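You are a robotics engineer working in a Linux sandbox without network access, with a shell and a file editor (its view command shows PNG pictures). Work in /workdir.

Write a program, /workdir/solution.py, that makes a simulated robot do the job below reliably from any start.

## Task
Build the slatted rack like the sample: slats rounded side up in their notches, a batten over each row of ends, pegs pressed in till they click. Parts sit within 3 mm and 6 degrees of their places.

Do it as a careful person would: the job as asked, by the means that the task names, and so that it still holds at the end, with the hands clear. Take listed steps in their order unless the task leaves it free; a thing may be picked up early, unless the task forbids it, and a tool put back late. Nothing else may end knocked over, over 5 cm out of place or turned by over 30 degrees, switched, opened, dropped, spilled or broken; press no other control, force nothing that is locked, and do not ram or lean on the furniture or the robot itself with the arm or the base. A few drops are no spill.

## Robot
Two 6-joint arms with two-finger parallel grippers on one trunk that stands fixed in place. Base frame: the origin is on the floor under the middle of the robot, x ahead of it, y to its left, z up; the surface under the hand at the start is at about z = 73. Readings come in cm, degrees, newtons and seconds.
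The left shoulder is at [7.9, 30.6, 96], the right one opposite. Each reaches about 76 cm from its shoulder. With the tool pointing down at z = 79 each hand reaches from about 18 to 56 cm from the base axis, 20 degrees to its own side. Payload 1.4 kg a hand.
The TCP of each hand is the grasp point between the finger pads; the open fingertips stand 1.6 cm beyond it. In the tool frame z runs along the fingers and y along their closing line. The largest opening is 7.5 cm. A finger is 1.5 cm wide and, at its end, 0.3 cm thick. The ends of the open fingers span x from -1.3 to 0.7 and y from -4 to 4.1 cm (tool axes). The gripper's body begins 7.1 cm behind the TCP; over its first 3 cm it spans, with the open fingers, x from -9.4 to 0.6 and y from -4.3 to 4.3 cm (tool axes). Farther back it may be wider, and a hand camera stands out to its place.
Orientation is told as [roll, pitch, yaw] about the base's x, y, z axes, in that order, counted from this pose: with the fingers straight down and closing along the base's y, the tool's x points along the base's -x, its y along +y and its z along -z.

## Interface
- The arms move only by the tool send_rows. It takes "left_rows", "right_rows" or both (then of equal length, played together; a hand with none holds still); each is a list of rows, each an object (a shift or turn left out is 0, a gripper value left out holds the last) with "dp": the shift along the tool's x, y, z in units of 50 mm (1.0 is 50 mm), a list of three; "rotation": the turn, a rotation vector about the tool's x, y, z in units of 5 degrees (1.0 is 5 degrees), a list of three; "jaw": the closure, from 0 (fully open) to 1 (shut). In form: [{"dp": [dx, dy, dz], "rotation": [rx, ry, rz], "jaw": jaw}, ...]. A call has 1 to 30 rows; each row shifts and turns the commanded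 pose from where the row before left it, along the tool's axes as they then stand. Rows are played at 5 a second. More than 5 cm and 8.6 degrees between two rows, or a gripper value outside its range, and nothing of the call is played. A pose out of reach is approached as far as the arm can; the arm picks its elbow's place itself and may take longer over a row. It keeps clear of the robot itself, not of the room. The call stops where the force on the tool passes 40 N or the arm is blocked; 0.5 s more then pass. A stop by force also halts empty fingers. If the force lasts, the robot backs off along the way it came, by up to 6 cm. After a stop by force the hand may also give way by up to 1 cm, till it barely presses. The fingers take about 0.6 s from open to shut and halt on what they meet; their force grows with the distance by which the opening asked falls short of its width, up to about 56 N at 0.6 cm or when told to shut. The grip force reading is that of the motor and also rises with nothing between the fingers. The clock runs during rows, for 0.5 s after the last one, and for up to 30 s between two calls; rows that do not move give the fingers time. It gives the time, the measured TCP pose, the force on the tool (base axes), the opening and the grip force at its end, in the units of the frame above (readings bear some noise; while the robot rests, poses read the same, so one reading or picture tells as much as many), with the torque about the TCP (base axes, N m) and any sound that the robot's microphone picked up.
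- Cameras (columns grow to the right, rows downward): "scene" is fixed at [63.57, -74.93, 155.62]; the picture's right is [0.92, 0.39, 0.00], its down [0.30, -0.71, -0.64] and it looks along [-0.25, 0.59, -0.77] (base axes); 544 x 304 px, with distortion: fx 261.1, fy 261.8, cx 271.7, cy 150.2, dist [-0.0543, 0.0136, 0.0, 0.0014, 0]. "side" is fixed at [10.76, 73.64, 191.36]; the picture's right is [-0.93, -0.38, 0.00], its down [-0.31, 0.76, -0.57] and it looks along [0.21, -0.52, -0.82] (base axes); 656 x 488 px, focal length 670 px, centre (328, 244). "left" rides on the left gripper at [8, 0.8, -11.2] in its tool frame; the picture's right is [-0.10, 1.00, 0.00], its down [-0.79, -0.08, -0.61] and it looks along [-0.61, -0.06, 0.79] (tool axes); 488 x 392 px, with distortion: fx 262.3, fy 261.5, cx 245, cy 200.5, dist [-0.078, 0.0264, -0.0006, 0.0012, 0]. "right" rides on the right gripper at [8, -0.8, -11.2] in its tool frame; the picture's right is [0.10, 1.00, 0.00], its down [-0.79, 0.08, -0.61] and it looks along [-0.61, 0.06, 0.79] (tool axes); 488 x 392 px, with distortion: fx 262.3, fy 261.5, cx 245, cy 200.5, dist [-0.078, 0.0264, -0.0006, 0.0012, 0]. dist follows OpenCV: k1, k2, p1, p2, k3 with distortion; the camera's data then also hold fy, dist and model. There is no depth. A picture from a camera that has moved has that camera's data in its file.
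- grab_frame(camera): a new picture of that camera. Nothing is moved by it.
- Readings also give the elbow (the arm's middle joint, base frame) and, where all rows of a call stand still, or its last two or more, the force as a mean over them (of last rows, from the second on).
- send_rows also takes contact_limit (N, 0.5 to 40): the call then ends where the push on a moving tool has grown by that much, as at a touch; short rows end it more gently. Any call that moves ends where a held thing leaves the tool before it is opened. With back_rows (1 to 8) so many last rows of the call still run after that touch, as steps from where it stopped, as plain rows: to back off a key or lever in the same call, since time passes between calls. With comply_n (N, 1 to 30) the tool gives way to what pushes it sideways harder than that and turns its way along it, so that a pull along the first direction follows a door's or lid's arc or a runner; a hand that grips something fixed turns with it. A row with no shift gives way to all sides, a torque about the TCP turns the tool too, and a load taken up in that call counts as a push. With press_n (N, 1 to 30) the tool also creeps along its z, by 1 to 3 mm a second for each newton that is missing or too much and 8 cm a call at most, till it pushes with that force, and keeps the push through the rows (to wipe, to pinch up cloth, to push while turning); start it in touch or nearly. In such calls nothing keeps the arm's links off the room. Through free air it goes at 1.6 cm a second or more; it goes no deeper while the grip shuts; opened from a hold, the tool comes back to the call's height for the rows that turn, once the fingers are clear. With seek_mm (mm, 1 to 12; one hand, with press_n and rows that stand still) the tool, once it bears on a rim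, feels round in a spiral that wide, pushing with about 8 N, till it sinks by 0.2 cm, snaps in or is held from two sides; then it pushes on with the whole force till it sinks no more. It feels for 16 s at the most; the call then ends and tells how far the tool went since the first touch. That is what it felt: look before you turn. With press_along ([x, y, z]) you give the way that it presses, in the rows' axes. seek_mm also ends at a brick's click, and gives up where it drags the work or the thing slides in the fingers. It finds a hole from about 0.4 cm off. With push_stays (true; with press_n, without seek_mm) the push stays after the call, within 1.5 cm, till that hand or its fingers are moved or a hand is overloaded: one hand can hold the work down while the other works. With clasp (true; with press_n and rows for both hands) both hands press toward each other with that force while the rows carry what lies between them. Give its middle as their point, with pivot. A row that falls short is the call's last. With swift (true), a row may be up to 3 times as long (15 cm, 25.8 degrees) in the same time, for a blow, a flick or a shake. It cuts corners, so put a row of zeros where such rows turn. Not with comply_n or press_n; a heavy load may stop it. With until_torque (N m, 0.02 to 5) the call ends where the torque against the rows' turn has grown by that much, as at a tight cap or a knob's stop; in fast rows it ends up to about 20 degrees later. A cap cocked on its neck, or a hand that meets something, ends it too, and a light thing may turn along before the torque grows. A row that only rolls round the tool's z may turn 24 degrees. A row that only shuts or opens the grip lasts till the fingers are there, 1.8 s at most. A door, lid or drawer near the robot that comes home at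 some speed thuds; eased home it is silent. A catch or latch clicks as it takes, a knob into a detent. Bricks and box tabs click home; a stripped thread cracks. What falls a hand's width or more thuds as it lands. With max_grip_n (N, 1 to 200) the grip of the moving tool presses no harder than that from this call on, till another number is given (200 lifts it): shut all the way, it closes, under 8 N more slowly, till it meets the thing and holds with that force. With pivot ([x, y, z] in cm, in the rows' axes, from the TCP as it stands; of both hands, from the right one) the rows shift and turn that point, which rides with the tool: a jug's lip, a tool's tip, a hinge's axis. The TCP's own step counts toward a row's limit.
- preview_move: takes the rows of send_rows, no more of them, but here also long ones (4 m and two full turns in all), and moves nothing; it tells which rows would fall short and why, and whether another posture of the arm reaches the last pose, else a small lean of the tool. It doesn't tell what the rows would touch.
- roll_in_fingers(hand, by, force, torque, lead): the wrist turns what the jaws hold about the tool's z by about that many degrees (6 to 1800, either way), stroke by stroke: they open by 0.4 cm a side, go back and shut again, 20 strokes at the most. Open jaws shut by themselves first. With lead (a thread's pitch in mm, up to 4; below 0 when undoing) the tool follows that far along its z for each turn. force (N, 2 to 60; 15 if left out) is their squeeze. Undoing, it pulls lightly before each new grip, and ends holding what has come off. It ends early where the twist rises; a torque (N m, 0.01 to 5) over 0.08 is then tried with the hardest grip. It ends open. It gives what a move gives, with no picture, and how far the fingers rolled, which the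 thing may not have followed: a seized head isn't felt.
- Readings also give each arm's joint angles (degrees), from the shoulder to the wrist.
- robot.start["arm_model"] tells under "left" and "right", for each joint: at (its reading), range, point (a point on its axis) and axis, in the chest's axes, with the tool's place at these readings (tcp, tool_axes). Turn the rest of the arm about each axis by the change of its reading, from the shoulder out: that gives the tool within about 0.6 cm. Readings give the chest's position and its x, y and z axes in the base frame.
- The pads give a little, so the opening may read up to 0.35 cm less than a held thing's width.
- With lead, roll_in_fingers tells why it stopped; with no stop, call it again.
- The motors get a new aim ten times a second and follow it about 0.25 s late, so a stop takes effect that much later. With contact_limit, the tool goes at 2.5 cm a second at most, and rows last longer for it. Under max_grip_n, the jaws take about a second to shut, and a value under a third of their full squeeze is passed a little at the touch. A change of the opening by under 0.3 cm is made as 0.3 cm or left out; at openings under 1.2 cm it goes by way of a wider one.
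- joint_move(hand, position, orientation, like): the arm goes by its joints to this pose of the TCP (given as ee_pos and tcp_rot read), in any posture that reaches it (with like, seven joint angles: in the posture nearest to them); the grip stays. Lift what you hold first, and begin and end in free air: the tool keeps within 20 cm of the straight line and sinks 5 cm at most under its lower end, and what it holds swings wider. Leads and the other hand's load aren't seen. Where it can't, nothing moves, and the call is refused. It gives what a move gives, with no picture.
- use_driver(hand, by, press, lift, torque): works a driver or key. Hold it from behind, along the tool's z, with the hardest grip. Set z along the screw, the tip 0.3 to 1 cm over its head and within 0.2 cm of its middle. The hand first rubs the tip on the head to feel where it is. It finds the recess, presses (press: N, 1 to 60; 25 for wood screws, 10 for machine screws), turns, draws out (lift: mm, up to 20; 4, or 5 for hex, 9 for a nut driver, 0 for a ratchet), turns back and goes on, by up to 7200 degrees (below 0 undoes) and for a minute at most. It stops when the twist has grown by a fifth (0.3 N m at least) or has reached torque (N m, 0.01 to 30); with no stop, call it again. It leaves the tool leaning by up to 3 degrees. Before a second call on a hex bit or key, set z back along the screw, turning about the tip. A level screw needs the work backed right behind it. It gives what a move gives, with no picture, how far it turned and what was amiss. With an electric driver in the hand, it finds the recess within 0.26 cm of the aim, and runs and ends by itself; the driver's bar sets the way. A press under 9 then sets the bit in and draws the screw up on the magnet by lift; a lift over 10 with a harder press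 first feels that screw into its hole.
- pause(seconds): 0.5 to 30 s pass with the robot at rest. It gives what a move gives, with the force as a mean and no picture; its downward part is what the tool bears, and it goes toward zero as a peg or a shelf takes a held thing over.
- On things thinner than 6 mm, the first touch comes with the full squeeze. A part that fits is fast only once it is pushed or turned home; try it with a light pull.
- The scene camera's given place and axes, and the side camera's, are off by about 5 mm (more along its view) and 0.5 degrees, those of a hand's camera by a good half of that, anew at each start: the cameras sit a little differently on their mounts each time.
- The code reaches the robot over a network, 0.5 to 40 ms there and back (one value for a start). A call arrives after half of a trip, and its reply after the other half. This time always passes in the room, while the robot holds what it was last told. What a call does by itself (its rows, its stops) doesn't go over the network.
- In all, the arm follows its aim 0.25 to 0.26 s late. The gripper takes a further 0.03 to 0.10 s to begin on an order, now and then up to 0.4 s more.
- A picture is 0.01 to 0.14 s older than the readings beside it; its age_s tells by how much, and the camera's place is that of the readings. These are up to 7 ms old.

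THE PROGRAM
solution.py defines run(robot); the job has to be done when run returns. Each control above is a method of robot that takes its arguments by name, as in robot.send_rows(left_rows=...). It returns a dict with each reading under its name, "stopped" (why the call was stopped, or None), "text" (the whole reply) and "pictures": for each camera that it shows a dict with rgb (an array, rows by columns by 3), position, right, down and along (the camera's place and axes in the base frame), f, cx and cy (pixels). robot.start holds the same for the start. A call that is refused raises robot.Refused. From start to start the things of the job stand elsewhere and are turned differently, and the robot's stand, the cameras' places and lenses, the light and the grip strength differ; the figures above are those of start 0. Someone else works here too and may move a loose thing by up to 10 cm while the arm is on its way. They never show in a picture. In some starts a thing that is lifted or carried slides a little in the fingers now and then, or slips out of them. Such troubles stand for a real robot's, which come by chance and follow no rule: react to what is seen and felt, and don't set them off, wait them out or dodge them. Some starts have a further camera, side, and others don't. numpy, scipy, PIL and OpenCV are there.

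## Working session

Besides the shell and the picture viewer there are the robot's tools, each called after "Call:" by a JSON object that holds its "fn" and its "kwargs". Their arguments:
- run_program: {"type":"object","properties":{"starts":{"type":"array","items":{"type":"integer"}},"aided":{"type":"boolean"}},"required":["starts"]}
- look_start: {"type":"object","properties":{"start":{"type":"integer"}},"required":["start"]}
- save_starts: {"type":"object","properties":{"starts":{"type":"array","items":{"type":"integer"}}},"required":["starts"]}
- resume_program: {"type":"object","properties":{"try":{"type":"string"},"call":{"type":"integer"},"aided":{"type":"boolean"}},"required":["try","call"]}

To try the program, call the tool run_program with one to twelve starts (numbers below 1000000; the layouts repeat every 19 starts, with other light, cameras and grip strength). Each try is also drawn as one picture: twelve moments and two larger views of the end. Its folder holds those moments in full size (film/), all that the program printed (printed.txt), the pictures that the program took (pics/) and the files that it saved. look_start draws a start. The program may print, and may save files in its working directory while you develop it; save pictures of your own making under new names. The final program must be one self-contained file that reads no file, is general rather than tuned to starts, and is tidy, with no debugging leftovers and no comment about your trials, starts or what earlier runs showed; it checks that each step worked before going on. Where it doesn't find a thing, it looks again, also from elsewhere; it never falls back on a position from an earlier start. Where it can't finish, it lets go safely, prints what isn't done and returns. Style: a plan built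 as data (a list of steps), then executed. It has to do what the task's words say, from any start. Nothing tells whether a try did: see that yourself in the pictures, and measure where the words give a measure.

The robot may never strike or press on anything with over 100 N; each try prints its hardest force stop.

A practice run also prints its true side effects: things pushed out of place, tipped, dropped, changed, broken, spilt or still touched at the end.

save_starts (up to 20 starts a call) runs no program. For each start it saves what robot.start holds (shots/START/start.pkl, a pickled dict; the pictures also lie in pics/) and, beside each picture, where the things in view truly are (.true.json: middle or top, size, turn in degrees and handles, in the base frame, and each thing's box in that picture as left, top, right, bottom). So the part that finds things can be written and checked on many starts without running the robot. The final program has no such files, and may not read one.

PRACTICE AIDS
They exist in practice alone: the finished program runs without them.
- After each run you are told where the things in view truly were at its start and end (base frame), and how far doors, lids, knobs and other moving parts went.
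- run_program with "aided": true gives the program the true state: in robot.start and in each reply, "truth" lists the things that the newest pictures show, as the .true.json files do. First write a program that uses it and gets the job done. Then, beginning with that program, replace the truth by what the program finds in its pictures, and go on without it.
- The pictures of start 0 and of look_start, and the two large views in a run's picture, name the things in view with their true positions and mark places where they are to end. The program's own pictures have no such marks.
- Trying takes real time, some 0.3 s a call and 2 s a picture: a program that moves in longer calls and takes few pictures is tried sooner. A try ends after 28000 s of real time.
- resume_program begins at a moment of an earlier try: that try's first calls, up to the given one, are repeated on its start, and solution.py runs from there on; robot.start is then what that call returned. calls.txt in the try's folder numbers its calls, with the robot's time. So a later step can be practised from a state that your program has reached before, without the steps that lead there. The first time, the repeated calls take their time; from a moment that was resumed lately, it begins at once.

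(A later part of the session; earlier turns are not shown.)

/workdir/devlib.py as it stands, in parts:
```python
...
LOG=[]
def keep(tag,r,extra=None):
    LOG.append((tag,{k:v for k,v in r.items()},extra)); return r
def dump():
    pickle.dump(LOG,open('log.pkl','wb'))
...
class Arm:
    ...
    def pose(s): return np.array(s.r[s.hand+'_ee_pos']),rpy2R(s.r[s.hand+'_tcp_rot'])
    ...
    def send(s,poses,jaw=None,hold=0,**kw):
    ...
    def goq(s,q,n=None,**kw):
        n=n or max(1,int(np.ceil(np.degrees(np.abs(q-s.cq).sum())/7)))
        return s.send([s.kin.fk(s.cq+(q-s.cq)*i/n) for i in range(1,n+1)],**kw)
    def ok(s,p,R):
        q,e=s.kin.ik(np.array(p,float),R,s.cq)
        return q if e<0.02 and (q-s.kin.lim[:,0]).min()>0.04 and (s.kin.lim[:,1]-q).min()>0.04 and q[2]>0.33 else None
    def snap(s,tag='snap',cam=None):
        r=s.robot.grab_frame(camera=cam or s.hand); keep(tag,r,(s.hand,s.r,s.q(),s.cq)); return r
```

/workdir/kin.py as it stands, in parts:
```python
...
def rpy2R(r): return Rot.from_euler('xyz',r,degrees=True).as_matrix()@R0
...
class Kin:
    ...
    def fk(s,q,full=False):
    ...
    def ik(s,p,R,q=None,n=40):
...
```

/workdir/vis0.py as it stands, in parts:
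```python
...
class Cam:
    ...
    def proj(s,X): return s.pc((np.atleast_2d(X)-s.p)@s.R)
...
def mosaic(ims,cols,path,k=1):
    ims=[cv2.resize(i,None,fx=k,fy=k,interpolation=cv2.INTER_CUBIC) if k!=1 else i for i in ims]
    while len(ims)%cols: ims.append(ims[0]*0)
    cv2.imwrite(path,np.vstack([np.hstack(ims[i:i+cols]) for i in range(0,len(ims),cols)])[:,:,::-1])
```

View /workdir/start0/pics/000_side.png

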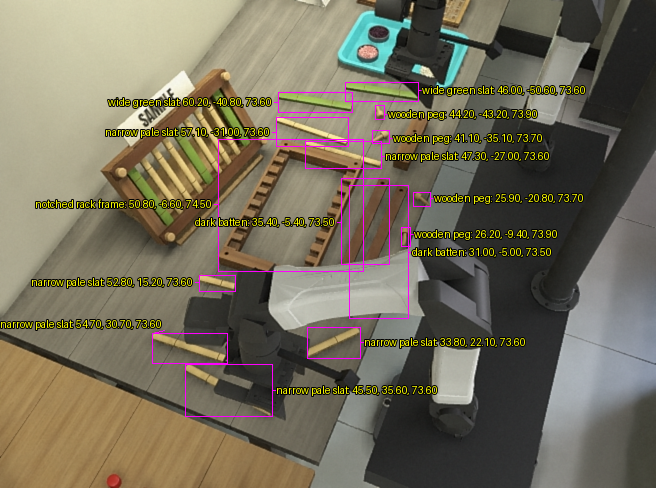

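```bash
cd /workdir && ls runs/* runs/005_start0/pics runs/002*/pics; cat runs/005_start0/printed.txt | tail -30; python3 -c "
import pickle
out,g=pickle.load(open('tmp/fits2.pkl','rb')); print(g)
import json
d=json.load(open('shots/0/pics/'+[f for f in __import__('os').listdir('shots/0/pics') if 'scene.true' in f][0]))
print(d if not isinstance(d,dict) else d.keys())
"; cat tmp/ls.py
```

```text
runs/002_start0:
calls.txt
film
film.png
log.pkl
pics
printed.txt
solution.py

runs/002_start0/pics:
000_left.json
000_left.png
000_right.json
000_right.png
000_scene.json
000_scene.png
000_side.json
000_side.png
004_right.json
004_right.png
006_right.json
006_right.png
008_right.json
008_right.png
011_right.json
011_right.png
013_right.json
013_right.png
015_right.json
015_right.png
017_right.json
017_right.png
020_right.json
020_right.png
022_right.json
022_right.png
024_right.json
024_right.png
027_right.json
027_right.png
029_right.json
029_right.png
031_right.json
031_right.png
033_right.json
033_right.png
036_right.json
036_right.png
038_right.json
038_right.png
040_right.json
040_right.png
043_right.json
043_right.png

runs/003_start0:
calls.txt
film
film.png
log.pkl
pics
printed.txt
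solution.py

runs/003_start3:
calls.txt
film
film.png
log.pkl
pics
printed.txt
solution.py

runs/004_start0:
calls.txt
film
film.png
log.pkl
pics
printed.txt
solution.py

runs/005_start0:
calls.txt
film
film.png
pics
printed.txt
solution.py

runs/005_start0/pics:
000_left.json
000_left.png
000_right.json
000_right.png
000_scene.json
000_scene.png
000_side.json
000_side.png
027_left.json
027_left.png
029_left.json
029_left.png
032_left.json
032_left.png
right_opening: 7.5
right_finger_force: 0.0
right_joint angles: [-19.1, 6.2, 0.0, 103.8, 69.2, 90.1, -19.2]
right_elbow: [10.6, -31.61, 122.2]
chest position: [-0.0, 0.01, 95.99]
chest axes: [[1.0, 0.0, 0.0], [0.0, 1.0, 0.0], [0.0, 0.0, 1.0]]
right cmd [ 27.67 -38.6   93.31] err [ 0.35 -0.24  0.25] [ 0.1 -1.3  0.2] F [-0.7, -0.7, 0.7] 7.5 None 12.5 []
right cmd [ 30. -40.  95.] err [-0.41  0.13 -0.36] [ 0.1  1.4 -0. ] F [0.1, 0.6, -0.4] 7.5 None 13.8 []
[-0.18 -0.43 -0.6  -0.32 -0.37 -0.18]
right cmd [ 32.12 -41.59  97.24] err [-0.5   0.12 -0.51] [ 0.2  1.6 -0. ] F [0.4, -0.3, -0.9] 7.5 None 14.9 []
right cmd [ 30. -40.  95.] err [ 0.24 -0.12  0.43] [-0.1 -1.3  0.3] F [-0.1, -1.8, 1.1] 7.5 None 16.2 []
[0.21 0.71 0.4  0.14 0.35 0.51]
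right cmd [ 27.67 -38.6   93.31] err [ 0.24 -0.12  0.3 ] [-0.  -1.4  0.2] F [-1.2, 0.8, 0.4] 7.5 None 17.3 []
right cmd [ 30. -40.  95.] err [-0.42  0.1  -0.49] [ 0.2  1.7 -0.1] F [-0.2, -0.3, -0.9] 7.5 None 18.6 []
[-0.1  -0.77 -0.57 -0.32 -0.37 -0.21]
right cmd [ 32.12 -41.59  97.24] err [-0.31  0.17 -0.42] [ 0.2  1.7 -0. ] F [0.9, -0.6, -0.3] 7.5 None 19.8 []
right cmd [ 30. -40.  95.] err [ 0.4  -0.13  0.43] [-0.1 -1.2  0.2] F [-0.6, -0.1, 0.4] 7.5 None 21.1 []
[0.12 0.29 0.86 0.02 0.31 0.32]
Traceback (most recent call last):
  File "solution.py", line 91, in run
    a.goq(a.ok(p,rpy2R(rpy))); l.snap('other'); LOG[-1]=(LOG[-1][0],LOG[-1][1],LOG[-1][2]+(a.r,))
    ~~~~~^^^^^^^^^^^^^^^^^^^^
  File "solution.py", line 71, in goq
    n=n or max(1,int(np.ceil(np.degrees(np.abs(q-s.cq).sum())/7)))
                                               ~^~~~~
TypeError: unsupported operand type(s) for -: 'NoneType' and 'float'
{'bar': np.float64(2.59483356748051), 'rail': np.float64(2.806153076143759), 'wall': np.float64(0.58958971285362), 'floor': np.float64(1.7260624203543824), 'pitch': np.float64(3.354317076971465), 'p0': np.float64(3.3539771542016084), 'p4': np.float64(3.3545977158546827), 'nw': np.float64(1.4408558987328097), 'ww': np.float64(2.1485215602323104), 'ch': 0.06, 'chz': 0.1, 'hx': np.float64(8.599264632469087), 'hy': np.float64(16.309462693986536), 'hr': np.float64(0.40454000678626245)}
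dict_keys(['time_s', 'things'])
import json,pickle,glob
for s in range(19):
    d=pickle.load(open(f'shots/{s}/start.pkl','rb'))
    print('=== ',s,list(d['pictures']),d['left_ee_pos'],d['right_ee_pos'],d['chest position'],d['pictures']['scene']['position'])
    th={}
    for f in glob.glob(f'shots/{s}/pics/*.true.json'):
        for t in json.load(open(f))['things']:
            th[(t['name'],tuple(t['centre']))]=t
    for k in sorted(th):
        t=th[k]
        print('   ',t['name'],t['centre'],t['size'],t['yaw'],t['tilt'], {a:b for a,b in t.items() if a not in('name','centre','size','yaw','tilt','box','foot_top_z')})
```

```bash
cd /workdir && python3 -c "
import cv2,numpy as np
ims=[cv2.imread('runs/005_start0/pics/%s_left.png'%n) for n in ('027','029','032')]
cv2.imwrite('tmp/a.png',np.hstack(ims))
"; cat runs/002_start0/solution.py | tail -40
```

```text
LOG=[]
def keep(tag,r,extra=None):
    LOG.append((tag,{k:v for k,v in r.items()},extra)); return r
def dump():
    pickle.dump(LOG,open('log.pkl','wb'))
class Arm:
    def __init__(s,robot,hand):
        s.robot=robot; s.hand=hand; s.r=robot.start; s.kin=Kin(robot.start['arm_model'][hand]) if 'arm_model' in robot.start else None
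        s.cp,s.cR=s.pose()
    def pose(s): return np.array(s.r[s.hand+'_ee_pos']),rpy2R(s.r[s.hand+'_tcp_rot'])
    def rows(s,p,R,step=3.0,ang=6.0,jaw=None,hold=0):
        w=logm(s.cR.T@R); n=max(1,int(np.ceil(max(np.linalg.norm(p-s.cp)/step,np.degrees(np.linalg.norm(w))/ang))))
        out=[]; d=(p-s.cp)/n; Rc=s.cR
        for i in range(n):
            row={'dp':list(Rc.T@d/5),'rotation':list(np.degrees(w/n)/5)}
            if jaw is not None: row['jaw']=jaw
            out.append(row); Rc=Rc@expm(w/n)
        return out+[{'dp':[0,0,0]}]*hold
    def go(s,p,R,step=3.0,ang=6.0,jaw=None,hold=0,**kw):
        p=np.array(p,float); rows=s.rows(p,R,step,ang,jaw,hold)
        for i in range(0,len(rows),30):
            s.r=s.robot.send_rows(**{s.hand+'_rows':rows[i:i+30]},**kw)
            keep('move',s.r,(s.hand,p,R))
        s.cp,s.cR=p,R
        mp,mR=s.pose()
        print(s.hand,'cmd',np.round(p,2),'err',np.round(mp-p,2),np.round(np.degrees(logm(mR@R.T)),1),'F',s.r[s.hand+'_ft_force'],s.r['stopped'],list(s.r.get('pictures',{})),s.r['clock'])
        return s.r
    def snap(s,tag='snap',cam=None):
        r=s.robot.grab_frame(camera=cam or s.hand); keep(tag,r,(s.hand,s.r)); return r
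def run(robot):
    keep('start',robot.start)
    a=Arm(robot,'right')
    for i in range(3):
        a.go(a.cp,a.cR)
    print(a.r['text'])
    r=a.snap(); print(r.keys()); print(r['text'])
    for p,rpy in [((40,-15,95),(0,0,0)),((45,-7,92),(0,10,0)),((42,-7,86),(0,0,0)),((42,-17,80),(0,0,0)),((42,-20,79),(0,-25,0)),((52,-18,80),(0,-25,0)),((55,-20,79),(0,-30,0)),
                  ((45,-20,84),(0,0,40)),((42,-18,80),(0,0,80)),((40,-27,77),(0,0,0)),((37,-27,77),(0,-35,0)),((41,-35,77),(0,0,0)),((44,-43,76.5),(0,0,0)),((39,-50,77),(0,-35,10)),((33,-33,80),(0,10,0)),((33,-20,77),(0,10,0)),((33,-20,90),(0,10,0))]:
        a.go(p,rpy2R(rpy)); a.snap()
    dump()
```

View /workdir/tmp/a.png

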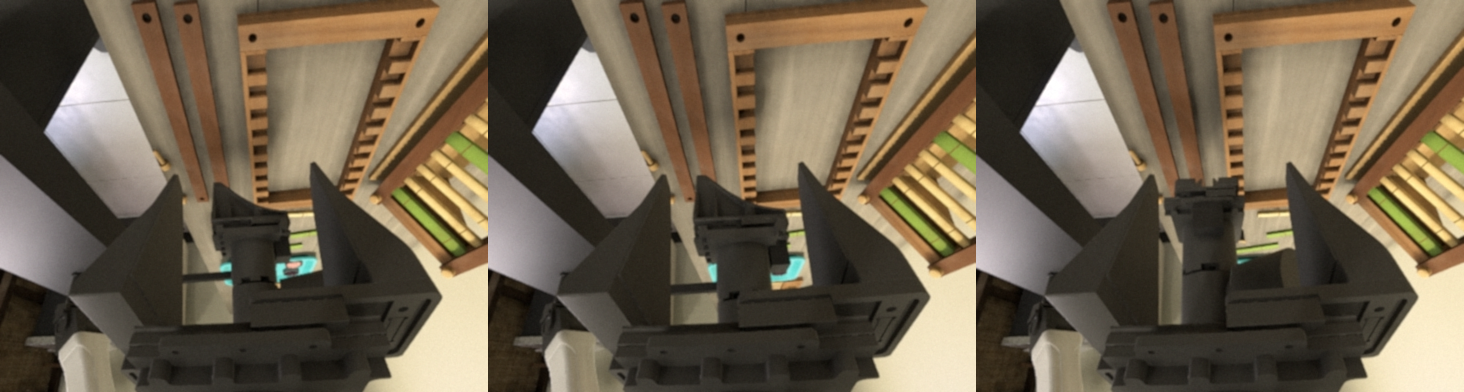

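```bash
cd /workdir && cat > exp5.py <<'EOF'
F=np.radians([.2,.7,.55,.3,.37,.35])
def main(robot):
    keep('start',robot.start)
    arms={h:Arm(robot,h) for h in('left','right')}
    l=arms['left']; a=arms['right']
    for h,p in (('left',(30,40,95)),('right',(30,-40,95))):
        r=robot.joint_move(hand=h,position=list(p),orientation=[0,0,0]); x=arms[h]; x.r=r; x.cp=np.array(p,float); x.cR=rpy2R((0,0,0)); x.cq=x.kin.ik(x.cp,x.cR)[0]
    a.quiet=l.quiet=True
    rng=np.random.default_rng(0)
    q0=a.ok((48,-10,82),rpy2R((0,-25,0))); a.goq(q0)
    for name,amp in (('alt',[2,-1.8,1.6,-1.4,1.2,-1,.8,-.6,.4,-.2,0]),('alt3',[3,-2.7,2.4,-2.1,1.8,-1.5,1.2,-.9,.6,-.3,0]),('dbl',[1.6,1.6,-1.4,-1.4,1.2,1.2,-1,-1,.8,.8,-.6,-.6,0]),('short',[2,-1.6,1.2,-.8,0])):
        E=[];P=[]
        for i in range(10):
            q=q0+np.radians(rng.normal(0,.4,6))
            a.send([a.kin.fk(q+F*k*np.array([1,1,1,1,1,1])) for k in amp]); E.append(np.degrees(a.q()-q)); P.append(a.pose()[0]-a.cp)
        E=np.array(E);P=np.array(P)*10
        print(name,'mean',E.mean(0).round(2),'sd',E.std(0).round(3),'mm',P.mean(0).round(2),P.std(0).round(2))
    # creep
    for s in (1,-1):
        a.goq(q0+s*0.04); a.goq(q0,n=2)
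        for i in range(5):
            print('creep',a.r['clock'],np.degrees(a.q()-q0).round(2)); a.r=robot.pause(seconds=2)
    # small steps one way
    for st in (0.1,-0.1):
        q=a.cq.copy(); pr=a.q()
        for i in range(18):
            q=q+np.radians(st); a.goq(q,n=1); print('step',st,np.degrees(a.q()-pr).round(2),np.degrees(q-a.q()).round(2)); pr=a.q()
    a.goq(a.ok((38,-20,88),rpy2R((0,0,0))))
    a.send([(a.cp,a.cR)],jaw=.8,hold=3)
    l.goq(l.ok((36,16,90),rpy2R((0,-20,-90))))
    for p,rpy in (((36,0,80),(0,0,0)),((38,-2,82),(0,0,70)),((38,-2,82),(0,0,-40))):
        q=a.ok(p,rpy2R(rpy))
        if q is None: print('no',p,rpy); continue
        a.goq(q); l.snap('other'); LOG[-1]=(LOG[-1][0],LOG[-1][1],LOG[-1][2]+(a.r,))
    a.goq(a.ok((36,-25,90),rpy2R((0,0,0))))
    l.goq(l.ok((32,22,100),rpy2R((0,-20,-90))))
    for p,rpy in (((34,-6,80),(0,0,0)),((34,-6,82),(0,0,70))):
        q=a.ok(p,rpy2R(rpy))
        if q is None: print('no',p,rpy); continue
        a.goq(q); l.snap('other'); LOG[-1]=(LOG[-1][0],LOG[-1][1],LOG[-1][2]+(a.r,))
def run(robot):
    try: main(robot)
    finally: dump()
EOF
cat kin.py devlib.py exp5.py > solution.py
```

```text
(no output)
```

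Call:
{"fn": "run_program", "kwargs": {"starts": [0]}}

```text
start 0: the program crashed; ended at 35 s after 14 calls; force stops 0; side effects: none; picture: runs/006_start0/film.png
truly, at the start (base frame, cm): notched rack frame middle [50.8, -6.6, 74.5], turned -88.0 degrees; wide green slat middle [51.6, 21.9, 73.6], turned -88.0 degrees; narrow pale slat middle [45.5, 35.6, 73.6], turned -96.0 degrees; narrow pale slat middle [33.8, 22.1, 73.6], turned -41.0 degrees; narrow pale slat middle [54.7, 30.7, 73.6], turned -87.0 degrees; wide green slat middle [60.2, -40.8, 73.6], turned 99.0 degrees; narrow pale slat middle [52.8, 15.2, 73.6], turned -84.0 degrees; narrow pale slat middle [47.3, -27.0, 73.6], turned -89.0 degrees; narrow pale slat middle [57.1, -31.0, 73.6], turned -92.0 degrees; wide green slat middle [46.0, -50.6, 73.6], turned 100.0 degrees; dark batten middle [31.0, -5.0, 73.5], turned -90.0 degrees; dark batten middle [35.4, -5.4, 73.5], turned -89.0 degrees; wooden peg middle [44.2, -43.2, 73.9], turned -57.0 degrees; wooden peg middle [26.2, -9.4, 73.9], turned 102.0 degrees; wooden peg middle [25.9, -20.8, 73.7], turned 167.0 degrees; wooden peg middle [41.1, -35.1, 73.7], turned 52.0 degrees
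truly, at the end (base frame, cm): notched rack frame middle [50.8, -6.6, 74.5], turned -88.0 degrees; wide green slat middle [51.6, 21.9, 73.6], turned -88.0 degrees; narrow pale slat middle [45.5, 35.6, 73.6], turned -96.0 degrees; narrow pale slat middle [33.8, 22.1, 73.6], turned -41.0 degrees; narrow pale slat middle [54.7, 30.7, 73.6], turned -87.0 degrees; wide green slat middle [60.2, -40.8, 73.6], turned 99.0 degrees; narrow pale slat middle [52.8, 15.2, 73.6], turned -84.0 degrees; narrow pale slat middle [47.3, -27.0, 73.6], turned -89.0 degrees; narrow pale slat middle [57.1, -31.0, 73.6], turned -92.0 degrees; wide green slat middle [46.0, -50.6, 73.6], turned 100.0 degrees; dark batten middle [31.0, -5.0, 73.5], turned -90.0 degrees; dark batten middle [35.4, -5.4, 73.5], turned -89.0 degrees; wooden peg middle [44.2, -43.2, 73.9], turned -57.0 degrees; wooden peg middle [26.2, -9.4, 73.9], turned 102.0 degrees; wooden peg middle [25.9, -20.8, 73.7], turned 167.0 degrees; wooden peg middle [41.1, -35.1, 73.7], turned 52.0 degrees
alt mean [0.03 0.07 0.12 0.14 0.02 0.05] sd [0.107 0.156 0.122 0.139 0.067 0.096] mm [-1.4  -0.48 -1.25] [0.94 0.73 1.14]
Traceback (most recent call last):
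  File "solution.py", line 119, in run
    try: main(robot)
         ~~~~^^^^^^^
  File "solution.py", line 92, in main
    a.send([a.kin.fk(q+F*k*np.array([1,1,1,1,1,1])) for k in amp]); E.append(np.degrees(a.q()-q)); P.append(a.pose()[0]-a.cp)
    ~~~~~~^^^^^^^^^^^^^^^^^^^^^^^^^^^^^^^^^^^^^^^^^^^^^^^^^^^^^^^^
  File "solution.py", line 61, in send
    s.r=s.robot.send_rows(**{s.hand+'_rows':rows[i:i+30]},**kw)
        ~~~~~~~~~~~~~~~~~^^^^^^^^^^^^^^^^^^^^^^^^^^^^^^^^^^^^^^
Refused: row 2 steps farther than a row can; nothing moved
```

```bash
cd /workdir && python3 - <<'EOF'
s=open('exp5.py').read()
s=s.replace("""('alt',[2,-1.8,1.6,-1.4,1.2,-1,.8,-.6,.4,-.2,0]),('alt3',[3,-2.7,2.4,-2.1,1.8,-1.5,1.2,-.9,.6,-.3,0]),""","""('altlong',[2.2*(-1)**i*(1-i/26) for i in range(27)]),""")
s=s.replace("""('dbl',[1.6,1.6,-1.4,-1.4,1.2,1.2,-1,-1,.8,.8,-.6,-.6,0]),('short',[2,-1.6,1.2,-.8,0])""","""('dbl',[1.8*(-1)**(i//2)*(1-i//2/13) for i in range(27)]),""")
s=s.replace("F=np.radians([.2,.7,.55,.3,.37,.35])","F=np.radians([.2,.7,-.55,.3,.37,.35])")
open('exp5.py','w').write(s)
EOF
cat kin.py devlib.py exp5.py > solution.py
```

```text
(no output)
```

Call:
{"fn": "run_program", "kwargs": {"starts": [0]}}

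```text
start 0: the program ran to its end; ended at 214 s after 88 calls; force stops 0; side effects: none; picture: runs/007_start0/film.png
truly, at the start (base frame, cm): notched rack frame middle [50.8, -6.6, 74.5], turned -88.0 degrees; wide green slat middle [51.6, 21.9, 73.6], turned -88.0 degrees; narrow pale slat middle [45.5, 35.6, 73.6], turned -96.0 degrees; narrow pale slat middle [33.8, 22.1, 73.6], turned -41.0 degrees; narrow pale slat middle [54.7, 30.7, 73.6], turned -87.0 degrees; wide green slat middle [60.2, -40.8, 73.6], turned 99.0 degrees; narrow pale slat middle [52.8, 15.2, 73.6], turned -84.0 degrees; narrow pale slat middle [47.3, -27.0, 73.6], turned -89.0 degrees; narrow pale slat middle [57.1, -31.0, 73.6], turned -92.0 degrees; wide green slat middle [46.0, -50.6, 73.6], turned 100.0 degrees; dark batten middle [31.0, -5.0, 73.5], turned -90.0 degrees; dark batten middle [35.4, -5.4, 73.5], turned -89.0 degrees; wooden peg middle [44.2, -43.2, 73.9], turned -57.0 degrees; wooden peg middle [26.2, -9.4, 73.9], turned 102.0 degrees; wooden peg middle [25.9, -20.8, 73.7], turned 167.0 degrees; wooden peg middle [41.1, -35.1, 73.7], turned 52.0 degrees
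truly, at the end (base frame, cm): notched rack frame middle [50.8, -6.6, 74.5], turned -88.0 degrees; wide green slat middle [51.6, 21.9, 73.6], turned -88.0 degrees; narrow pale slat middle [45.5, 35.6, 73.6], turned -96.0 degrees; narrow pale slat middle [33.8, 22.1, 73.6], turned -41.0 degrees; narrow pale slat middle [54.7, 30.7, 73.6], turned -87.0 degrees; wide green slat middle [60.2, -40.8, 73.6], turned 99.0 degrees; narrow pale slat middle [52.8, 15.2, 73.6], turned -84.0 degrees; narrow pale slat middle [47.3, -27.0, 73.6], turned -89.0 degrees; narrow pale slat middle [57.1, -31.0, 73.6], turned -92.0 degrees; wide green slat middle [46.0, -50.6, 73.6], turned 100.0 degrees; dark batten middle [31.0, -5.0, 73.5], turned -90.0 degrees; dark batten middle [35.4, -5.4, 73.5], turned -89.0 degrees; wooden peg middle [44.2, -43.2, 73.9], turned -57.0 degrees; wooden peg middle [26.2, -9.4, 73.9], turned 102.0 degrees; wooden peg middle [25.9, -20.8, 73.7], turned 167.0 degrees; wooden peg middle [41.1, -35.1, 73.7], turned 52.0 degrees
.09  1.09  0.55 -0.12  0.44  0.22]
step 0.1 [0.23 0.28 0.03 0.13 0.21 0.48] [-0.04  0.91  0.62 -0.15  0.33 -0.16]
step 0.1 [-0.01  0.05  0.17  0.2  -0.07 -0.11] [ 0.07  0.96  0.55 -0.25  0.51  0.05]
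step 0.1 [ 0.35  0.23 -0.06  0.23  0.57  0.03] [-0.18  0.83  0.71 -0.38  0.04  0.12]
step 0.1 [0.03 0.16 0.11 0.15 0.13 0.29] [-0.11  0.77  0.71 -0.42  0.01 -0.07]
step 0.1 [ 0.01 -0.05  0.32 -0.04  0.01  0.05] [-0.01  0.92  0.49 -0.29  0.1  -0.02]
step 0.1 [ 0.1   0.21 -0.2   0.56  0.02  0.02] [-0.02  0.81  0.79 -0.75  0.19  0.07]
step 0.1 [ 0.   -0.14  0.34 -0.2   0.    0.  ] [ 0.08  1.05  0.55 -0.45  0.29  0.16]
step 0.1 [-0.02 -0.03  0.7  -0.03 -0.07 -0.09] [ 0.2   1.18 -0.05 -0.32  0.45  0.35]
step 0.1 [ 0.1   0.22 -0.06  0.07  0.    0.04] [ 0.19  1.07  0.1  -0.29  0.55  0.41]
step 0.1 [ 0.04  0.02  0.08 -0.01  0.17  0.25] [ 0.25  1.14  0.12 -0.18  0.48  0.26]
step 0.1 [0.12 0.03 0.22 0.05 0.13 0.16] [ 0.23  1.22  0.   -0.13  0.46  0.2 ]
step -0.1 [-0.06  0.12 -0.04  0.07 -0.14 -0.12] [ 0.19  0.99 -0.05 -0.3   0.49  0.22]
step -0.1 [ 0.02  0.03  0.05 -0.03  0.1   0.03] [ 0.07  0.86 -0.21 -0.37  0.3   0.09]
step -0.1 [ 0.01  0.12 -0.28  0.21  0.09  0.02] [-0.04  0.65 -0.02 -0.69  0.11 -0.03]
step -0.1 [-0.14  0.04 -0.38 -0.02 -0.03 -0.01] [ 0.    0.5   0.26 -0.77  0.03 -0.12]
step -0.1 [ 0.05  0.05 -0.06  0.02  0.01  0.05] [-0.15  0.35  0.22 -0.89 -0.08 -0.27]
step -0.1 [-0.   -0.06 -0.02 -0.16 -0.   -0.04] [-0.24  0.31  0.13 -0.83 -0.18 -0.33]
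step -0.1 [-0.06  0.01 -0.17  0.1  -0.11 -0.07] [-0.28  0.2   0.2  -1.03 -0.17 -0.36]
step -0.1 [-0.17 -0.05 -0.37 -0.06 -0.03 -0.15] [-0.21  0.15  0.47 -1.08 -0.25 -0.31]
step -0.1 [ 0.06  0.02  0.03 -0.11  0.12 -0.04] [-0.38  0.03  0.34 -1.07 -0.47 -0.37]
step -0.1 [-0.01 -0.02 -0.09 -0.   -0.02  0.06] [-0.46 -0.05  0.33 -1.16 -0.55 -0.52]
step -0.1 [-0.18 -0.04  0.03 -0.45 -0.22 -0.07] [-0.39 -0.11  0.2  -0.82 -0.43 -0.56]
step -0.1 [-0.03  0.01  0.01 -0.03 -0.01 -0.03] [-0.46 -0.22  0.09 -0.89 -0.52 -0.63]
step -0.1 [-0.08  0.02 -0.13 -0.04 -0.05 -0.28] [-0.48 -0.34  0.11 -0.95 -0.57 -0.45]
step -0.1 [-0.06  0.04 -0.3   0.04  0.01 -0.  ] [-0.52 -0.47  0.31 -1.1  -0.69 -0.55]
step -0.1 [-0.18  0.04 -0.17  0.04 -0.17 -0.  ] [-0.44 -0.62  0.38 -1.24 -0.61 -0.65]
step -0.1 [-0.12 -0.04  0.01 -0.41 -0.16 -0.37] [-0.42 -0.68  0.27 -0.93 -0.55 -0.38]
step -0.1 [-0.11  0.04 -0.12 -0.06 -0.05 -0.04] [-0.41 -0.82  0.29 -0.97 -0.6  -0.44]
step -0.1 [-0.18 -0.13  0.15 -0.06 -0.08  0.01] [-0.34 -0.79  0.04 -1.01 -0.62 -0.55]
```

```bash
cd /workdir && head -22 runs/007_start0/printed.txt; python3 -c "
import cv2,numpy as np,glob
fs=sorted(glob.glob('runs/007_start0/pics/*_left.png'))[1:]
print(fs)
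ims=[cv2.resize(cv2.imread(f)[60:300,130:370],None,fx=1.6,fy=1.6,interpolation=cv2.INTER_CUBIC) for f in fs]
cv2.imwrite('tmp/a.png',np.hstack(ims))
"; grep -n "out of reach\|short" runs/007_start0/printed.txt | head
```

```text
altlong mean [-0.03  0.14  0.07  0.02  0.03 -0.06] sd [0.067 0.115 0.111 0.112 0.098 0.111] mm [-0.64 -0.73 -1.46] [0.46 0.36 0.65]
dbl mean [ 0.1   0.03 -0.14  0.33  0.13  0.03] sd [0.092 0.102 0.158 0.251 0.098 0.133] mm [-0.72  0.1   0.12] [0.52 0.5  0.85]
creep 128.0 [0.38 0.95 0.01 1.39 0.65 0.6 ]
creep 130.5 [ 0.33  0.7  -0.12  1.33  0.46  0.39]
creep 133.0 [ 0.32  0.71 -0.2   1.39  0.46  0.38]
creep 135.5 [ 0.31  0.73 -0.27  1.45  0.45  0.37]
creep 138.0 [ 0.31  0.7  -0.25  1.36  0.5   0.35]
creep 142.3 [-0.16 -1.28 -0.59 -0.24 -0.19 -0.29]
creep 144.8 [-0.16 -1.23 -0.58 -0.21 -0.23 -0.28]
creep 147.3 [-0.1  -1.19 -0.53 -0.24 -0.11 -0.21]
creep 149.8 [-0.12 -1.16 -0.55 -0.18 -0.21 -0.3 ]
creep 152.4 [-0.11 -1.17 -0.47 -0.26 -0.2  -0.29]
step 0.1 [0.13 0.32 0.15 0.37 0.09 0.01] [ 0.12  0.89  0.46 -0.07  0.26  0.39]
step 0.1 [0.17 0.1  0.03 0.19 0.2  0.31] [ 0.05  0.88  0.52 -0.15  0.16  0.19]
step 0.1 [0.12 0.04 0.17 0.04 0.05 0.16] [ 0.02  0.94  0.46 -0.09  0.2   0.13]
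step 0.1 [-0.01  0.03  0.11  0.06 -0.04 -0.06] [ 0.14  1.01  0.44 -0.05  0.34  0.29]
step 0.1 [ 0.2   0.25 -0.1   0.4   0.21  0.38] [ 0.04  0.85  0.64 -0.36  0.23  0.01]
step 0.1 [ 0.18  0.06  0.09 -0.02  0.04  0.  ] [-0.04  0.89  0.66 -0.24  0.29  0.11]
step 0.1 [-0.03 -0.1   0.21 -0.01 -0.05 -0.01] [ 0.09  1.09  0.55 -0.12  0.44  0.22]
step 0.1 [0.23 0.28 0.03 0.13 0.21 0.48] [-0.04  0.91  0.62 -0.15  0.33 -0.16]
step 0.1 [-0.01  0.05  0.17  0.2  -0.07 -0.11] [ 0.07  0.96  0.55 -0.25  0.51  0.05]
step 0.1 [ 0.35  0.23 -0.06  0.23  0.57  0.03] [-0.18  0.83  0.71 -0.38  0.04  0.12]
['runs/007_start0/pics/105_left.png', 'runs/007_start0/pics/107_left.png', 'runs/007_start0/pics/110_left.png', 'runs/007_start0/pics/115_left.png', 'runs/007_start0/pics/117_left.png']
```

View /workdir/tmp/a.png

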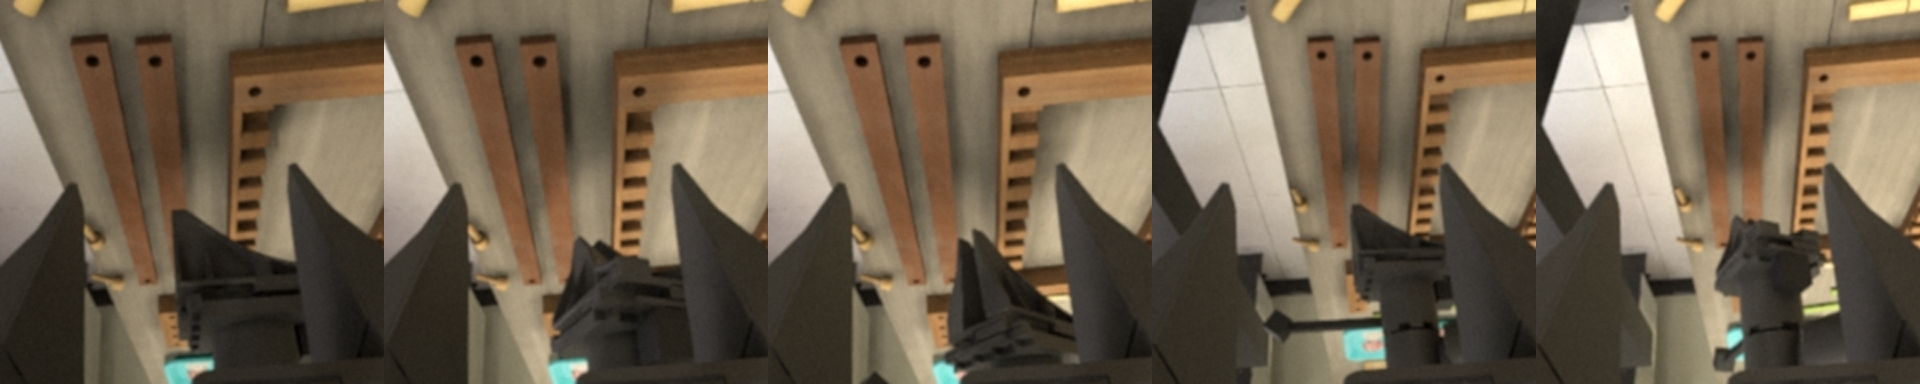

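```bash
cd /workdir && cat > tmp/zoom.py <<'EOF'
import sys; sys.path.insert(0,'.')
from vis0 import *
L=pickle.load(open('runs/002_start0/log.pkl','rb'))
pics=[e[1]['pictures']['right'] for e in L if e[0]=='snap']
T={'peg':[(44.2,-43.2,73.9),(41.1,-35.1,73.7),(25.9,-20.8,73.7)],'slat':[(38,-27.1,73.6),(36.8,-52.2,73.6)],'bat':[(35.7,-21.7,74.1)]}
ims=[]
for k,v in T.items():
  for X in v:
    c=[]
    for i,p in enumerate(pics):
        cam=Cam(p); Xc=(np.array(X)-cam.p)@cam.R; uv=cam.proj(X)[0]
        if Xc[2]>3 and 30<uv[0]<460 and 20<uv[1]<200: c.append((Xc[2],i,uv))
    c.sort(key=lambda t:t[0])
    for d,i,uv in c[:2 if k!='bat' and X[0]>30 else 1]:
        print(k,X,i,round(d,1),uv)
        ims.append(cv2.resize(cv2.getRectSubPix(pics[i]['rgb'],(120,120),tuple(uv)),None,fx=3,fy=3,interpolation=cv2.INTER_CUBIC))
mosaic(ims,5,'tmp/a.png')
EOF
python3 tmp/zoom.py
```

```text
peg (44.2, -43.2, 73.9) 13 18.0 [303.92 170.82]
peg (44.2, -43.2, 73.9) 12 19.9 [184.3  191.38]
peg (41.1, -35.1, 73.7) 5 16.1 [77.17 93.74]
peg (41.1, -35.1, 73.7) 13 16.4 [436.23 141.9 ]
peg (25.9, -20.8, 73.7) 16 14.4 [324.4   71.32]
slat (38, -27.1, 73.6) 5 13.8 [198.47  60.35]
slat (38, -27.1, 73.6) 9 16.3 [283.02  62.14]
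slat (36.8, -52.2, 73.6) 13 12.7 [160.36  35.7 ]
slat (36.8, -52.2, 73.6) 14 14.3 [288.03 121.83]
bat (35.7, -21.7, 74.1) 5 11.8 [310.5   37.31]
```

View /workdir/tmp/a.png

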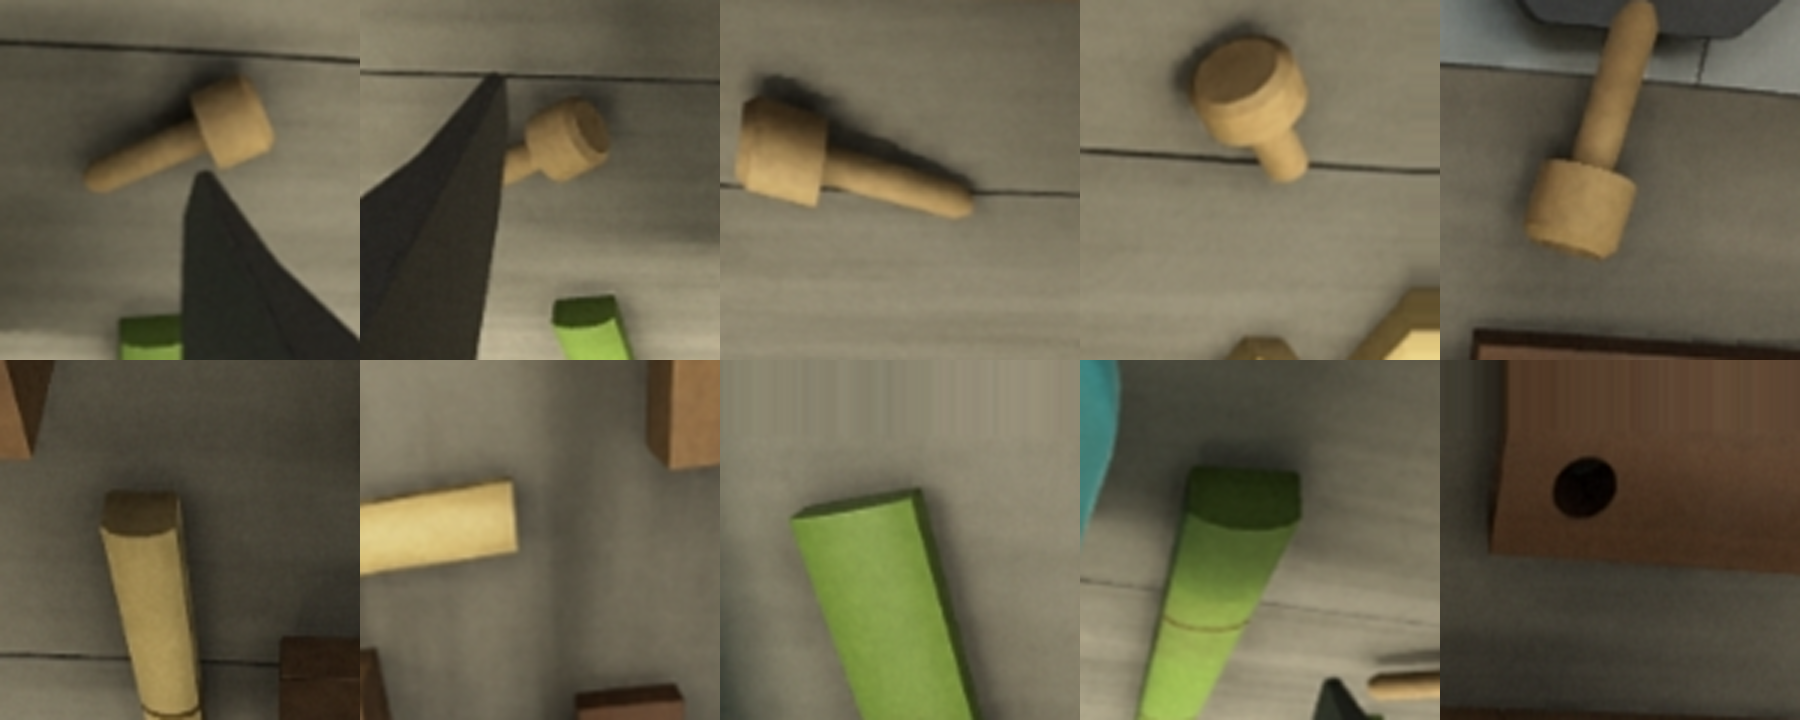

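```bash
cd /workdir && mkdir -p src && cat > src/a_base.py <<'EOF'
"""Builds the slatted rack: nine slats, two battens, four pegs.

Lengths are in cm. A pose is a 4 x 4 matrix. The hand cameras find every part by fitting
its drawing to the edges in a picture, and steer it to its place relative to the frame.
"""
import itertools

import cv2
import numpy as np
from scipy.optimize import least_squares
from scipy.spatial import ConvexHull
from scipy.spatial.transform import Rotation

norm = np.linalg.norm


class Setback(Exception):
    """A step did not work out; it may be tried again."""


# ---------------------------------------------------------------- poses

def pose(rotation=np.eye(3), position=(0, 0, 0)):
    matrix = np.eye(4)
    matrix[:3, :3], matrix[:3, 3] = rotation, position
    return matrix


def shift(x=0.0, y=0.0, z=0.0):
    return pose(position=(x, y, z))


def twist(vector):
    """The pose for a shift (first three numbers) and a rotation vector (last three)."""
    return pose(cv2.Rodrigues(np.array(vector[3:], float))[0], vector[:3])


def turn(axis, degrees):
    return twist(np.radians(degrees) * np.eye(6)[3 + "xyz".index(axis)])


def untwist(matrix):
    return np.r_[matrix[:3, 3], Rotation.from_matrix(matrix[:3, :3]).as_rotvec()]


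def inverse(matrix):
    return pose(matrix[:3, :3].T, -matrix[:3, :3].T @ matrix[:3, 3])


def apply(matrix, points):
    return np.asarray(points, float) @ matrix[:3, :3].T + matrix[:3, 3]


def squared_up(rotation):
    left, _, right = np.linalg.svd(rotation)
    return left @ right


def heading(matrix):
    return np.degrees(np.arctan2(matrix[1, 0], matrix[0, 0]))


def blend(start, end, share):
    return start @ twist(untwist(inverse(start) @ end) * share)


FINGERS_DOWN = pose(np.diag([-1.0, 1.0, -1.0]))


def hand_pose(position, yaw=0.0, lean=0.0, roll=0.0):
    """A tool pose; with a positive lean the fingers point ahead and the camera sinks."""
    return shift(*position) @ turn("z", yaw) @ turn("y", -lean) @ turn("x", roll) @ FINGERS_DOWN

EOF
cat > src/b_shapes.py <<'EOF'

# ---------------------------------------------------------------- drawings of the parts

class Shape:
    """Convex solids of one colour, with points along their edges and holes (x, y, z, radius)."""

    def __init__(self, solids, colour, holes=(), gap=0.5):
        self.colour, self.holes = np.log(colour), holes
        self.corners = np.vstack(solids)
        faces, points, tangents = [], [], []
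        for corners in map(np.array, solids):
            hull = ConvexHull(corners)
            faces.append(np.unique(hull.equations.round(6), axis=0))
            for i, triangle in enumerate(hull.simplices):
                for k, j in enumerate(hull.neighbors[i]):
                    if i < j and norm(hull.equations[i] - hull.equations[j]) > 1e-4:
                        a, b = corners[np.delete(triangle, k)]
                        count = int(norm(b - a) / gap + 0.7)
                        points += [a + (b - a) * (n + 0.5) / count for n in range(count)]
                        tangents += [(b - a) / norm(b - a)] * count
        for (x, y, z, radius), angle in itertools.product(holes, np.arange(16) * np.pi / 8):
            points.append((x + radius * np.cos(angle), y + radius * np.sin(angle), z))
            tangents.append((-np.sin(angle), np.cos(angle), 0))
        self.points, self.tangents = np.array(points), np.array(tangents)
        self.faces = faces
        self.bounds = np.array([(np.min(solid, 0), np.max(solid, 0)) for solid in solids])

    def cast(self, origin, rays):
        """How far each ray goes to the shape, the normal there, and whether it is in a hole."""
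        depth, normal = np.full(len(rays), np.inf), np.zeros((len(rays), 3))
        slabs = (self.bounds - origin).astype(np.float32)[..., None] / rays.T.astype(np.float32)
        near, far = slabs.min(1).max(1), slabs.max(1).min(1)
        for faces, passing in zip(self.faces, (near <= far) & (far > 0)):
            i = np.flatnonzero(passing)
            if len(i):
                slope = rays[i] @ faces[:, :3].T
                reach = -(faces[:, :3] @ origin + faces[:, 3]) / slope
                entries = np.where(slope < 0, reach, -np.inf)
                entry, leave = entries.max(1), np.where(slope > 0, reach, np.inf).min(1)
                hit = (0 < entry) & (entry < leave) & (entry < depth[i])
                depth[i[hit]], normal[i[hit]] = entry[hit], faces[entries[hit].argmax(1), :3]
        spot = origin + np.minimum(depth, 1e3)[:, None] * rays
        hollow = np.zeros(len(rays), bool)
        for x, y, z, radius in self.holes:
            hollow |= (norm(spot[:, :2] - (x, y), axis=1) < radius) & (abs(spot[:, 2] - z) < 0.01)
        return depth, normal, hollow


def box(xs, ys, zs):
    return np.array(list(itertools.product(xs, ys, zs)), float)


def turned(*profile):
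    """A solid turned about x from (x, radius) pairs."""
    angles = np.arange(20) * np.pi / 10
    return np.array([(x, r * np.cos(a), r * np.sin(a)) for x, r in profile for a in angles])


TABLE_COLOUR, HOLE_COLOUR = np.log((140, 135, 120)), np.log((35, 24, 16))
FRAME_HALF, FRAME_TOP, NOTCH_FLOOR, NOTCH_PITCH = (10.0, 17.6), 3.0, 1.73, 3.354
HOLE_X, HOLE_Y = 8.6, 16.3
SLAT_HALF, SLAT_TOP, BATTEN_HALF, BATTEN_TOP = 9.3, 1.2, 17.6, 1.1
PEG_HEAD, PEG_TIP, PEG_RADIUS = 0.7, 3.5, 0.9
WIDTH = {"green slat": 2.0, "pale slat": 1.3, "batten": 2.4, "peg": 2 * PEG_RADIUS}
PATTERN = (["green slat"] + ["pale slat"] * 3) * 2 + ["green slat"]
NOTCH_Y = (np.arange(len(PATTERN)) - len(PATTERN) // 2) * NOTCH_PITCH


def frame_shape():
    (half_x, half_y), rail, wall, bar = FRAME_HALF, 7.2, 9.41, 15.0
    halves = np.array([WIDTH[kind] / 2 + 0.07 for kind in PATTERN])
    solids = []
    for s in (-1, 1):
        solids.append(box((-half_x, half_x), (s * bar, s * half_y), (0, FRAME_TOP)))
        solids.append(box((s * rail, s * half_x), (-bar, bar), (0, NOTCH_FLOOR)))
        solids.append(box((s * wall, s * half_x), (-bar, bar), (NOTCH_FLOOR, FRAME_TOP)))
        for tooth in zip(np.r_[-bar, NOTCH_Y + halves], np.r_[NOTCH_Y - halves, bar]):
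            solids.append(box((s * rail, s * wall), tooth, (NOTCH_FLOOR, FRAME_TOP)))
    holes = [(x, y, FRAME_TOP, 0.41) for x in (-HOLE_X, HOLE_X) for y in (-HOLE_Y, HOLE_Y)]
    return Shape(solids, (150, 105, 68), holes, gap=0.7)


def slat_shape(width, colour, side=0.85):
    across = np.linspace(-1, 1, 7)
    outline = [(-1, 0), (1, 0)] + list(zip(across, SLAT_TOP - (SLAT_TOP - side) * across ** 2))
    corners = [(x, y * width / 2, z) for x in (-SLAT_HALF, SLAT_HALF) for y, z in outline]
    return Shape([corners], colour, gap=0.3)


def batten_shape(hole=0.47):
    half = WIDTH["batten"] / 2
    solid = box((-BATTEN_HALF, BATTEN_HALF), (-half, half), (0, BATTEN_TOP))
    return Shape([solid], (130, 88, 65), [(x, 0, BATTEN_TOP, hole) for x in (-HOLE_Y, HOLE_Y)], 0.4)


def peg_shape(top=0.7, chamfer=0.3, under=PEG_HEAD, shank=0.39, taper=0.5, tip=0.22):
    head = turned((-PEG_HEAD, top), (chamfer - PEG_HEAD, PEG_RADIUS), (under, PEG_RADIUS))
    stem = turned((under, shank), (PEG_TIP - taper, shank), (PEG_TIP, tip))
    return Shape([head, stem], (190, 150, 95), gap=0.15)


SHAPES = {"frame": frame_shape(), "batten": batten_shape(), "peg": peg_shape(),
          "green slat": slat_shape(WIDTH["green slat"], (120, 150, 55)),
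          "pale slat": slat_shape(WIDTH["pale slat"], (215, 195, 130))}

EOF
cat > src/d_arm.py <<'EOF'

# ---------------------------------------------------------------- the arms

class Chain:
    """The kinematics of one arm, as its motors tell them."""

    def __init__(self, model, chest):
        used = [0, 1, 3, 4, 5, 6]
        self.home = np.radians(model["at"])[used]
        self.limits = np.radians(model["range"])[used].T
        self.points = apply(chest, np.array(model["point"])[used])
        axes = np.array(model["axis"])[used] @ chest[:3, :3].T
        self.axes = axes / norm(axes, axis=1, keepdims=True)
        self.tool = chest @ pose(squared_up(np.array(model["tool_axes"]).T), model["tcp"])
        self.screws = np.zeros((6, 4, 4))
        for screw, point, axis in zip(self.screws, self.points, self.axes):
            screw[:3, :3], screw[:3, 3] = np.cross(np.eye(3), axis), np.cross(point, axis)

    def links(self, q):
        angle = (q - self.home)[:, None, None]
        steps = np.eye(4) + np.sin(angle) * self.screws
        steps += (1 - np.cos(angle)) * (self.screws @ self.screws)
        return np.array(list(itertools.accumulate(steps, np.matmul)))

    def forward(self, q):
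        return self.links(q)[-1] @ self.tool

    def jacobian(self, q):
        """The tool's pose and how it shifts and turns with each joint."""
        links = self.links(q)
        tool = links[-1] @ self.tool
        axes = (links[:, :3, :3] @ self.axes[:, :, None])[..., 0]
        points = (links[:, :3, :3] @ self.points[:, :, None])[..., 0] + links[:, :3, 3]
        return tool, np.vstack([np.cross(axes, tool[:3, 3] - points).T, axes.T])

    def solve(self, target, q):
        """The joint angles for a pose, sought from q, and by how much they miss it."""
        weight = np.array([1, 1, 1, 15, 15, 15])
        for _ in range(30):
            tool, jacobian = self.jacobian(q)
            rotation = cv2.Rodrigues(target[:3, :3] @ tool[:3, :3].T)[0][:, 0]
            error = np.r_[target[:3, 3] - tool[:3, 3], rotation] * weight
            jacobian = jacobian * weight[:, None]
            step = np.linalg.solve(jacobian.T @ jacobian + 0.3 * np.eye(6), jacobian.T @ error)
            last, q = q, np.clip(q + step * min(1, 0.4 / (abs(step).max() + 1e-12)), *self.limits)
            if abs(q - last).max() < 2e-5:
                break
        return q, norm(error)

EOF
cat > src/x_dev.py <<'EOF'

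import pickle, time
LOG = []
def note(tag, **kw):
    LOG.append(dict(tag=tag, **kw))
def dump():
    pickle.dump(LOG, open('log.pkl', 'wb'))
EOF
cat > exp6.py <<'EOF'
class A:
    def __init__(s,robot,side):
        s.robot,s.side=robot,side; st=robot.start
        s.chain=Chain(st['arm_model'][side],pose(squared_up(np.array(st['chest axes']).T),st['chest position']))
        s.q=s.chain.home; s.take(st); s.aim=s.q.copy()
    def take(s,r):
        s.r=r; T=pose(Rotation.from_euler('xyz',r[s.side+'_tcp_rot'],degrees=True).as_matrix(),r[s.side+'_ee_pos'])@FINGERS_DOWN
        s.q=s.chain.solve(T,s.q)[0]
    def go(s,T,jaw=None):
        q,e=s.chain.solve(T,s.aim); m=min((q-s.chain.limits[0]).min(),(s.chain.limits[1]-q).min())
        if e>0.02 or m<0.04 or q[2]<0.35: print('no',s.side,T[:3,3].round(1),round(e,2),np.degrees(q).round()); return False
        n=2
        while True:
            Ts=[s.chain.forward(s.aim+(q-s.aim)*i/n) for i in range(n+1)]; D=np.array([untwist(inverse(a)@b) for a,b in zip(Ts,Ts[1:])])
            if norm(D[:,:3],axis=1).max()<4 and norm(D[:,3:],axis=1).max()<0.14: break
            n+=1
        rows=[dict(dp=list(d[:3]/5),rotation=list(np.degrees(d[3:])/5),**({} if jaw is None else dict(jaw=jaw))) for d in D]+[{'dp':[0,0,0]}]*2
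        for i in range(0,len(rows),30): s.take(s.robot.send_rows(**{s.side+'_rows':rows[i:i+30]}))
        s.aim=q; return True
    def snap(s,tag):
        note(tag,side=s.side,pic=s.robot.grab_frame(camera=s.side)['pictures'][s.side],q=s.q,aim=s.aim,reply=s.r)
def main(robot):
    note('start',start=robot.start)
    th=robot.start['truth']; f=[t for t in th if 'frame' in t['name']][0]; fx,fy,_=f['centre']
    arms=[A(robot,h) for h in('right','left')]
    for a,s in zip(arms,(-1,1)):
        T=hand_pose((28,36*s,100)); r=robot.joint_move(hand=a.side,position=list(T[:3,3]),orientation=[0,0,0]); a.take(r); a.aim=a.chain.solve(T,a.q)[0]
    for a,s in zip(arms,(-1,1)):
        for p,yaw,lean,jaw in (((26,40*s,100),10*s,0,1),((42,44*s,98),10*s,12,1),((40,14*s,98),-10*s,12,1),((26,12*s,100),-10*s,0,1)):
            if a.go(hand_pose(p,yaw,lean),jaw): a.snap('survey')
        for p,yaw,lean,jaw in (((fx-12,fy+8*s,86),0,15,0),((fx-10,fy+14*s,83),-25*s,45,0),((fx-8,fy+16*s,86),-70*s,15,0),((fx-6,fy+20*s,90),-35*s,5,0)):
            if a.go(hand_pose(p,yaw,lean),jaw): a.snap('calib')
        a.go(hand_pose((28,36*s,100)))
def run(robot):
    try: main(robot)
    finally: dump()
EOF
cat src/a_base.py src/d_arm.py src/x_dev.py exp6.py > solution.py; python3 -c "
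exec(open('solution.py').read())
import pickle,time
st=pickle.load(open('shots/0/start.pkl','rb'))
class R: start=st
a=A(R,'right'); print(np.degrees(a.q),st['right_joint angles'])
t=time.time(); print(a.chain.solve(hand_pose((50,-10,80),10,30),a.q)); print(time.time()-t)
print(np.degrees(a.chain.limits))
"
```

```text
[  5.38172218  -0.90142119 101.40795125  79.3536338   89.51151631
   5.27852213] [5.4, -0.9, 0.0, 101.5, 79.3, 89.5, 5.3]
(array([0.45200086, 0.69433013, 1.66757209, 0.27290109, 1.70816448,
       0.24178769]), np.float64(0.00010594797401723749))
0.0018010139465332031
[[-148.  -88.    2.  -88.    2. -118.]
 [ 173.  118.  175.   88.  178.  118.]]
```

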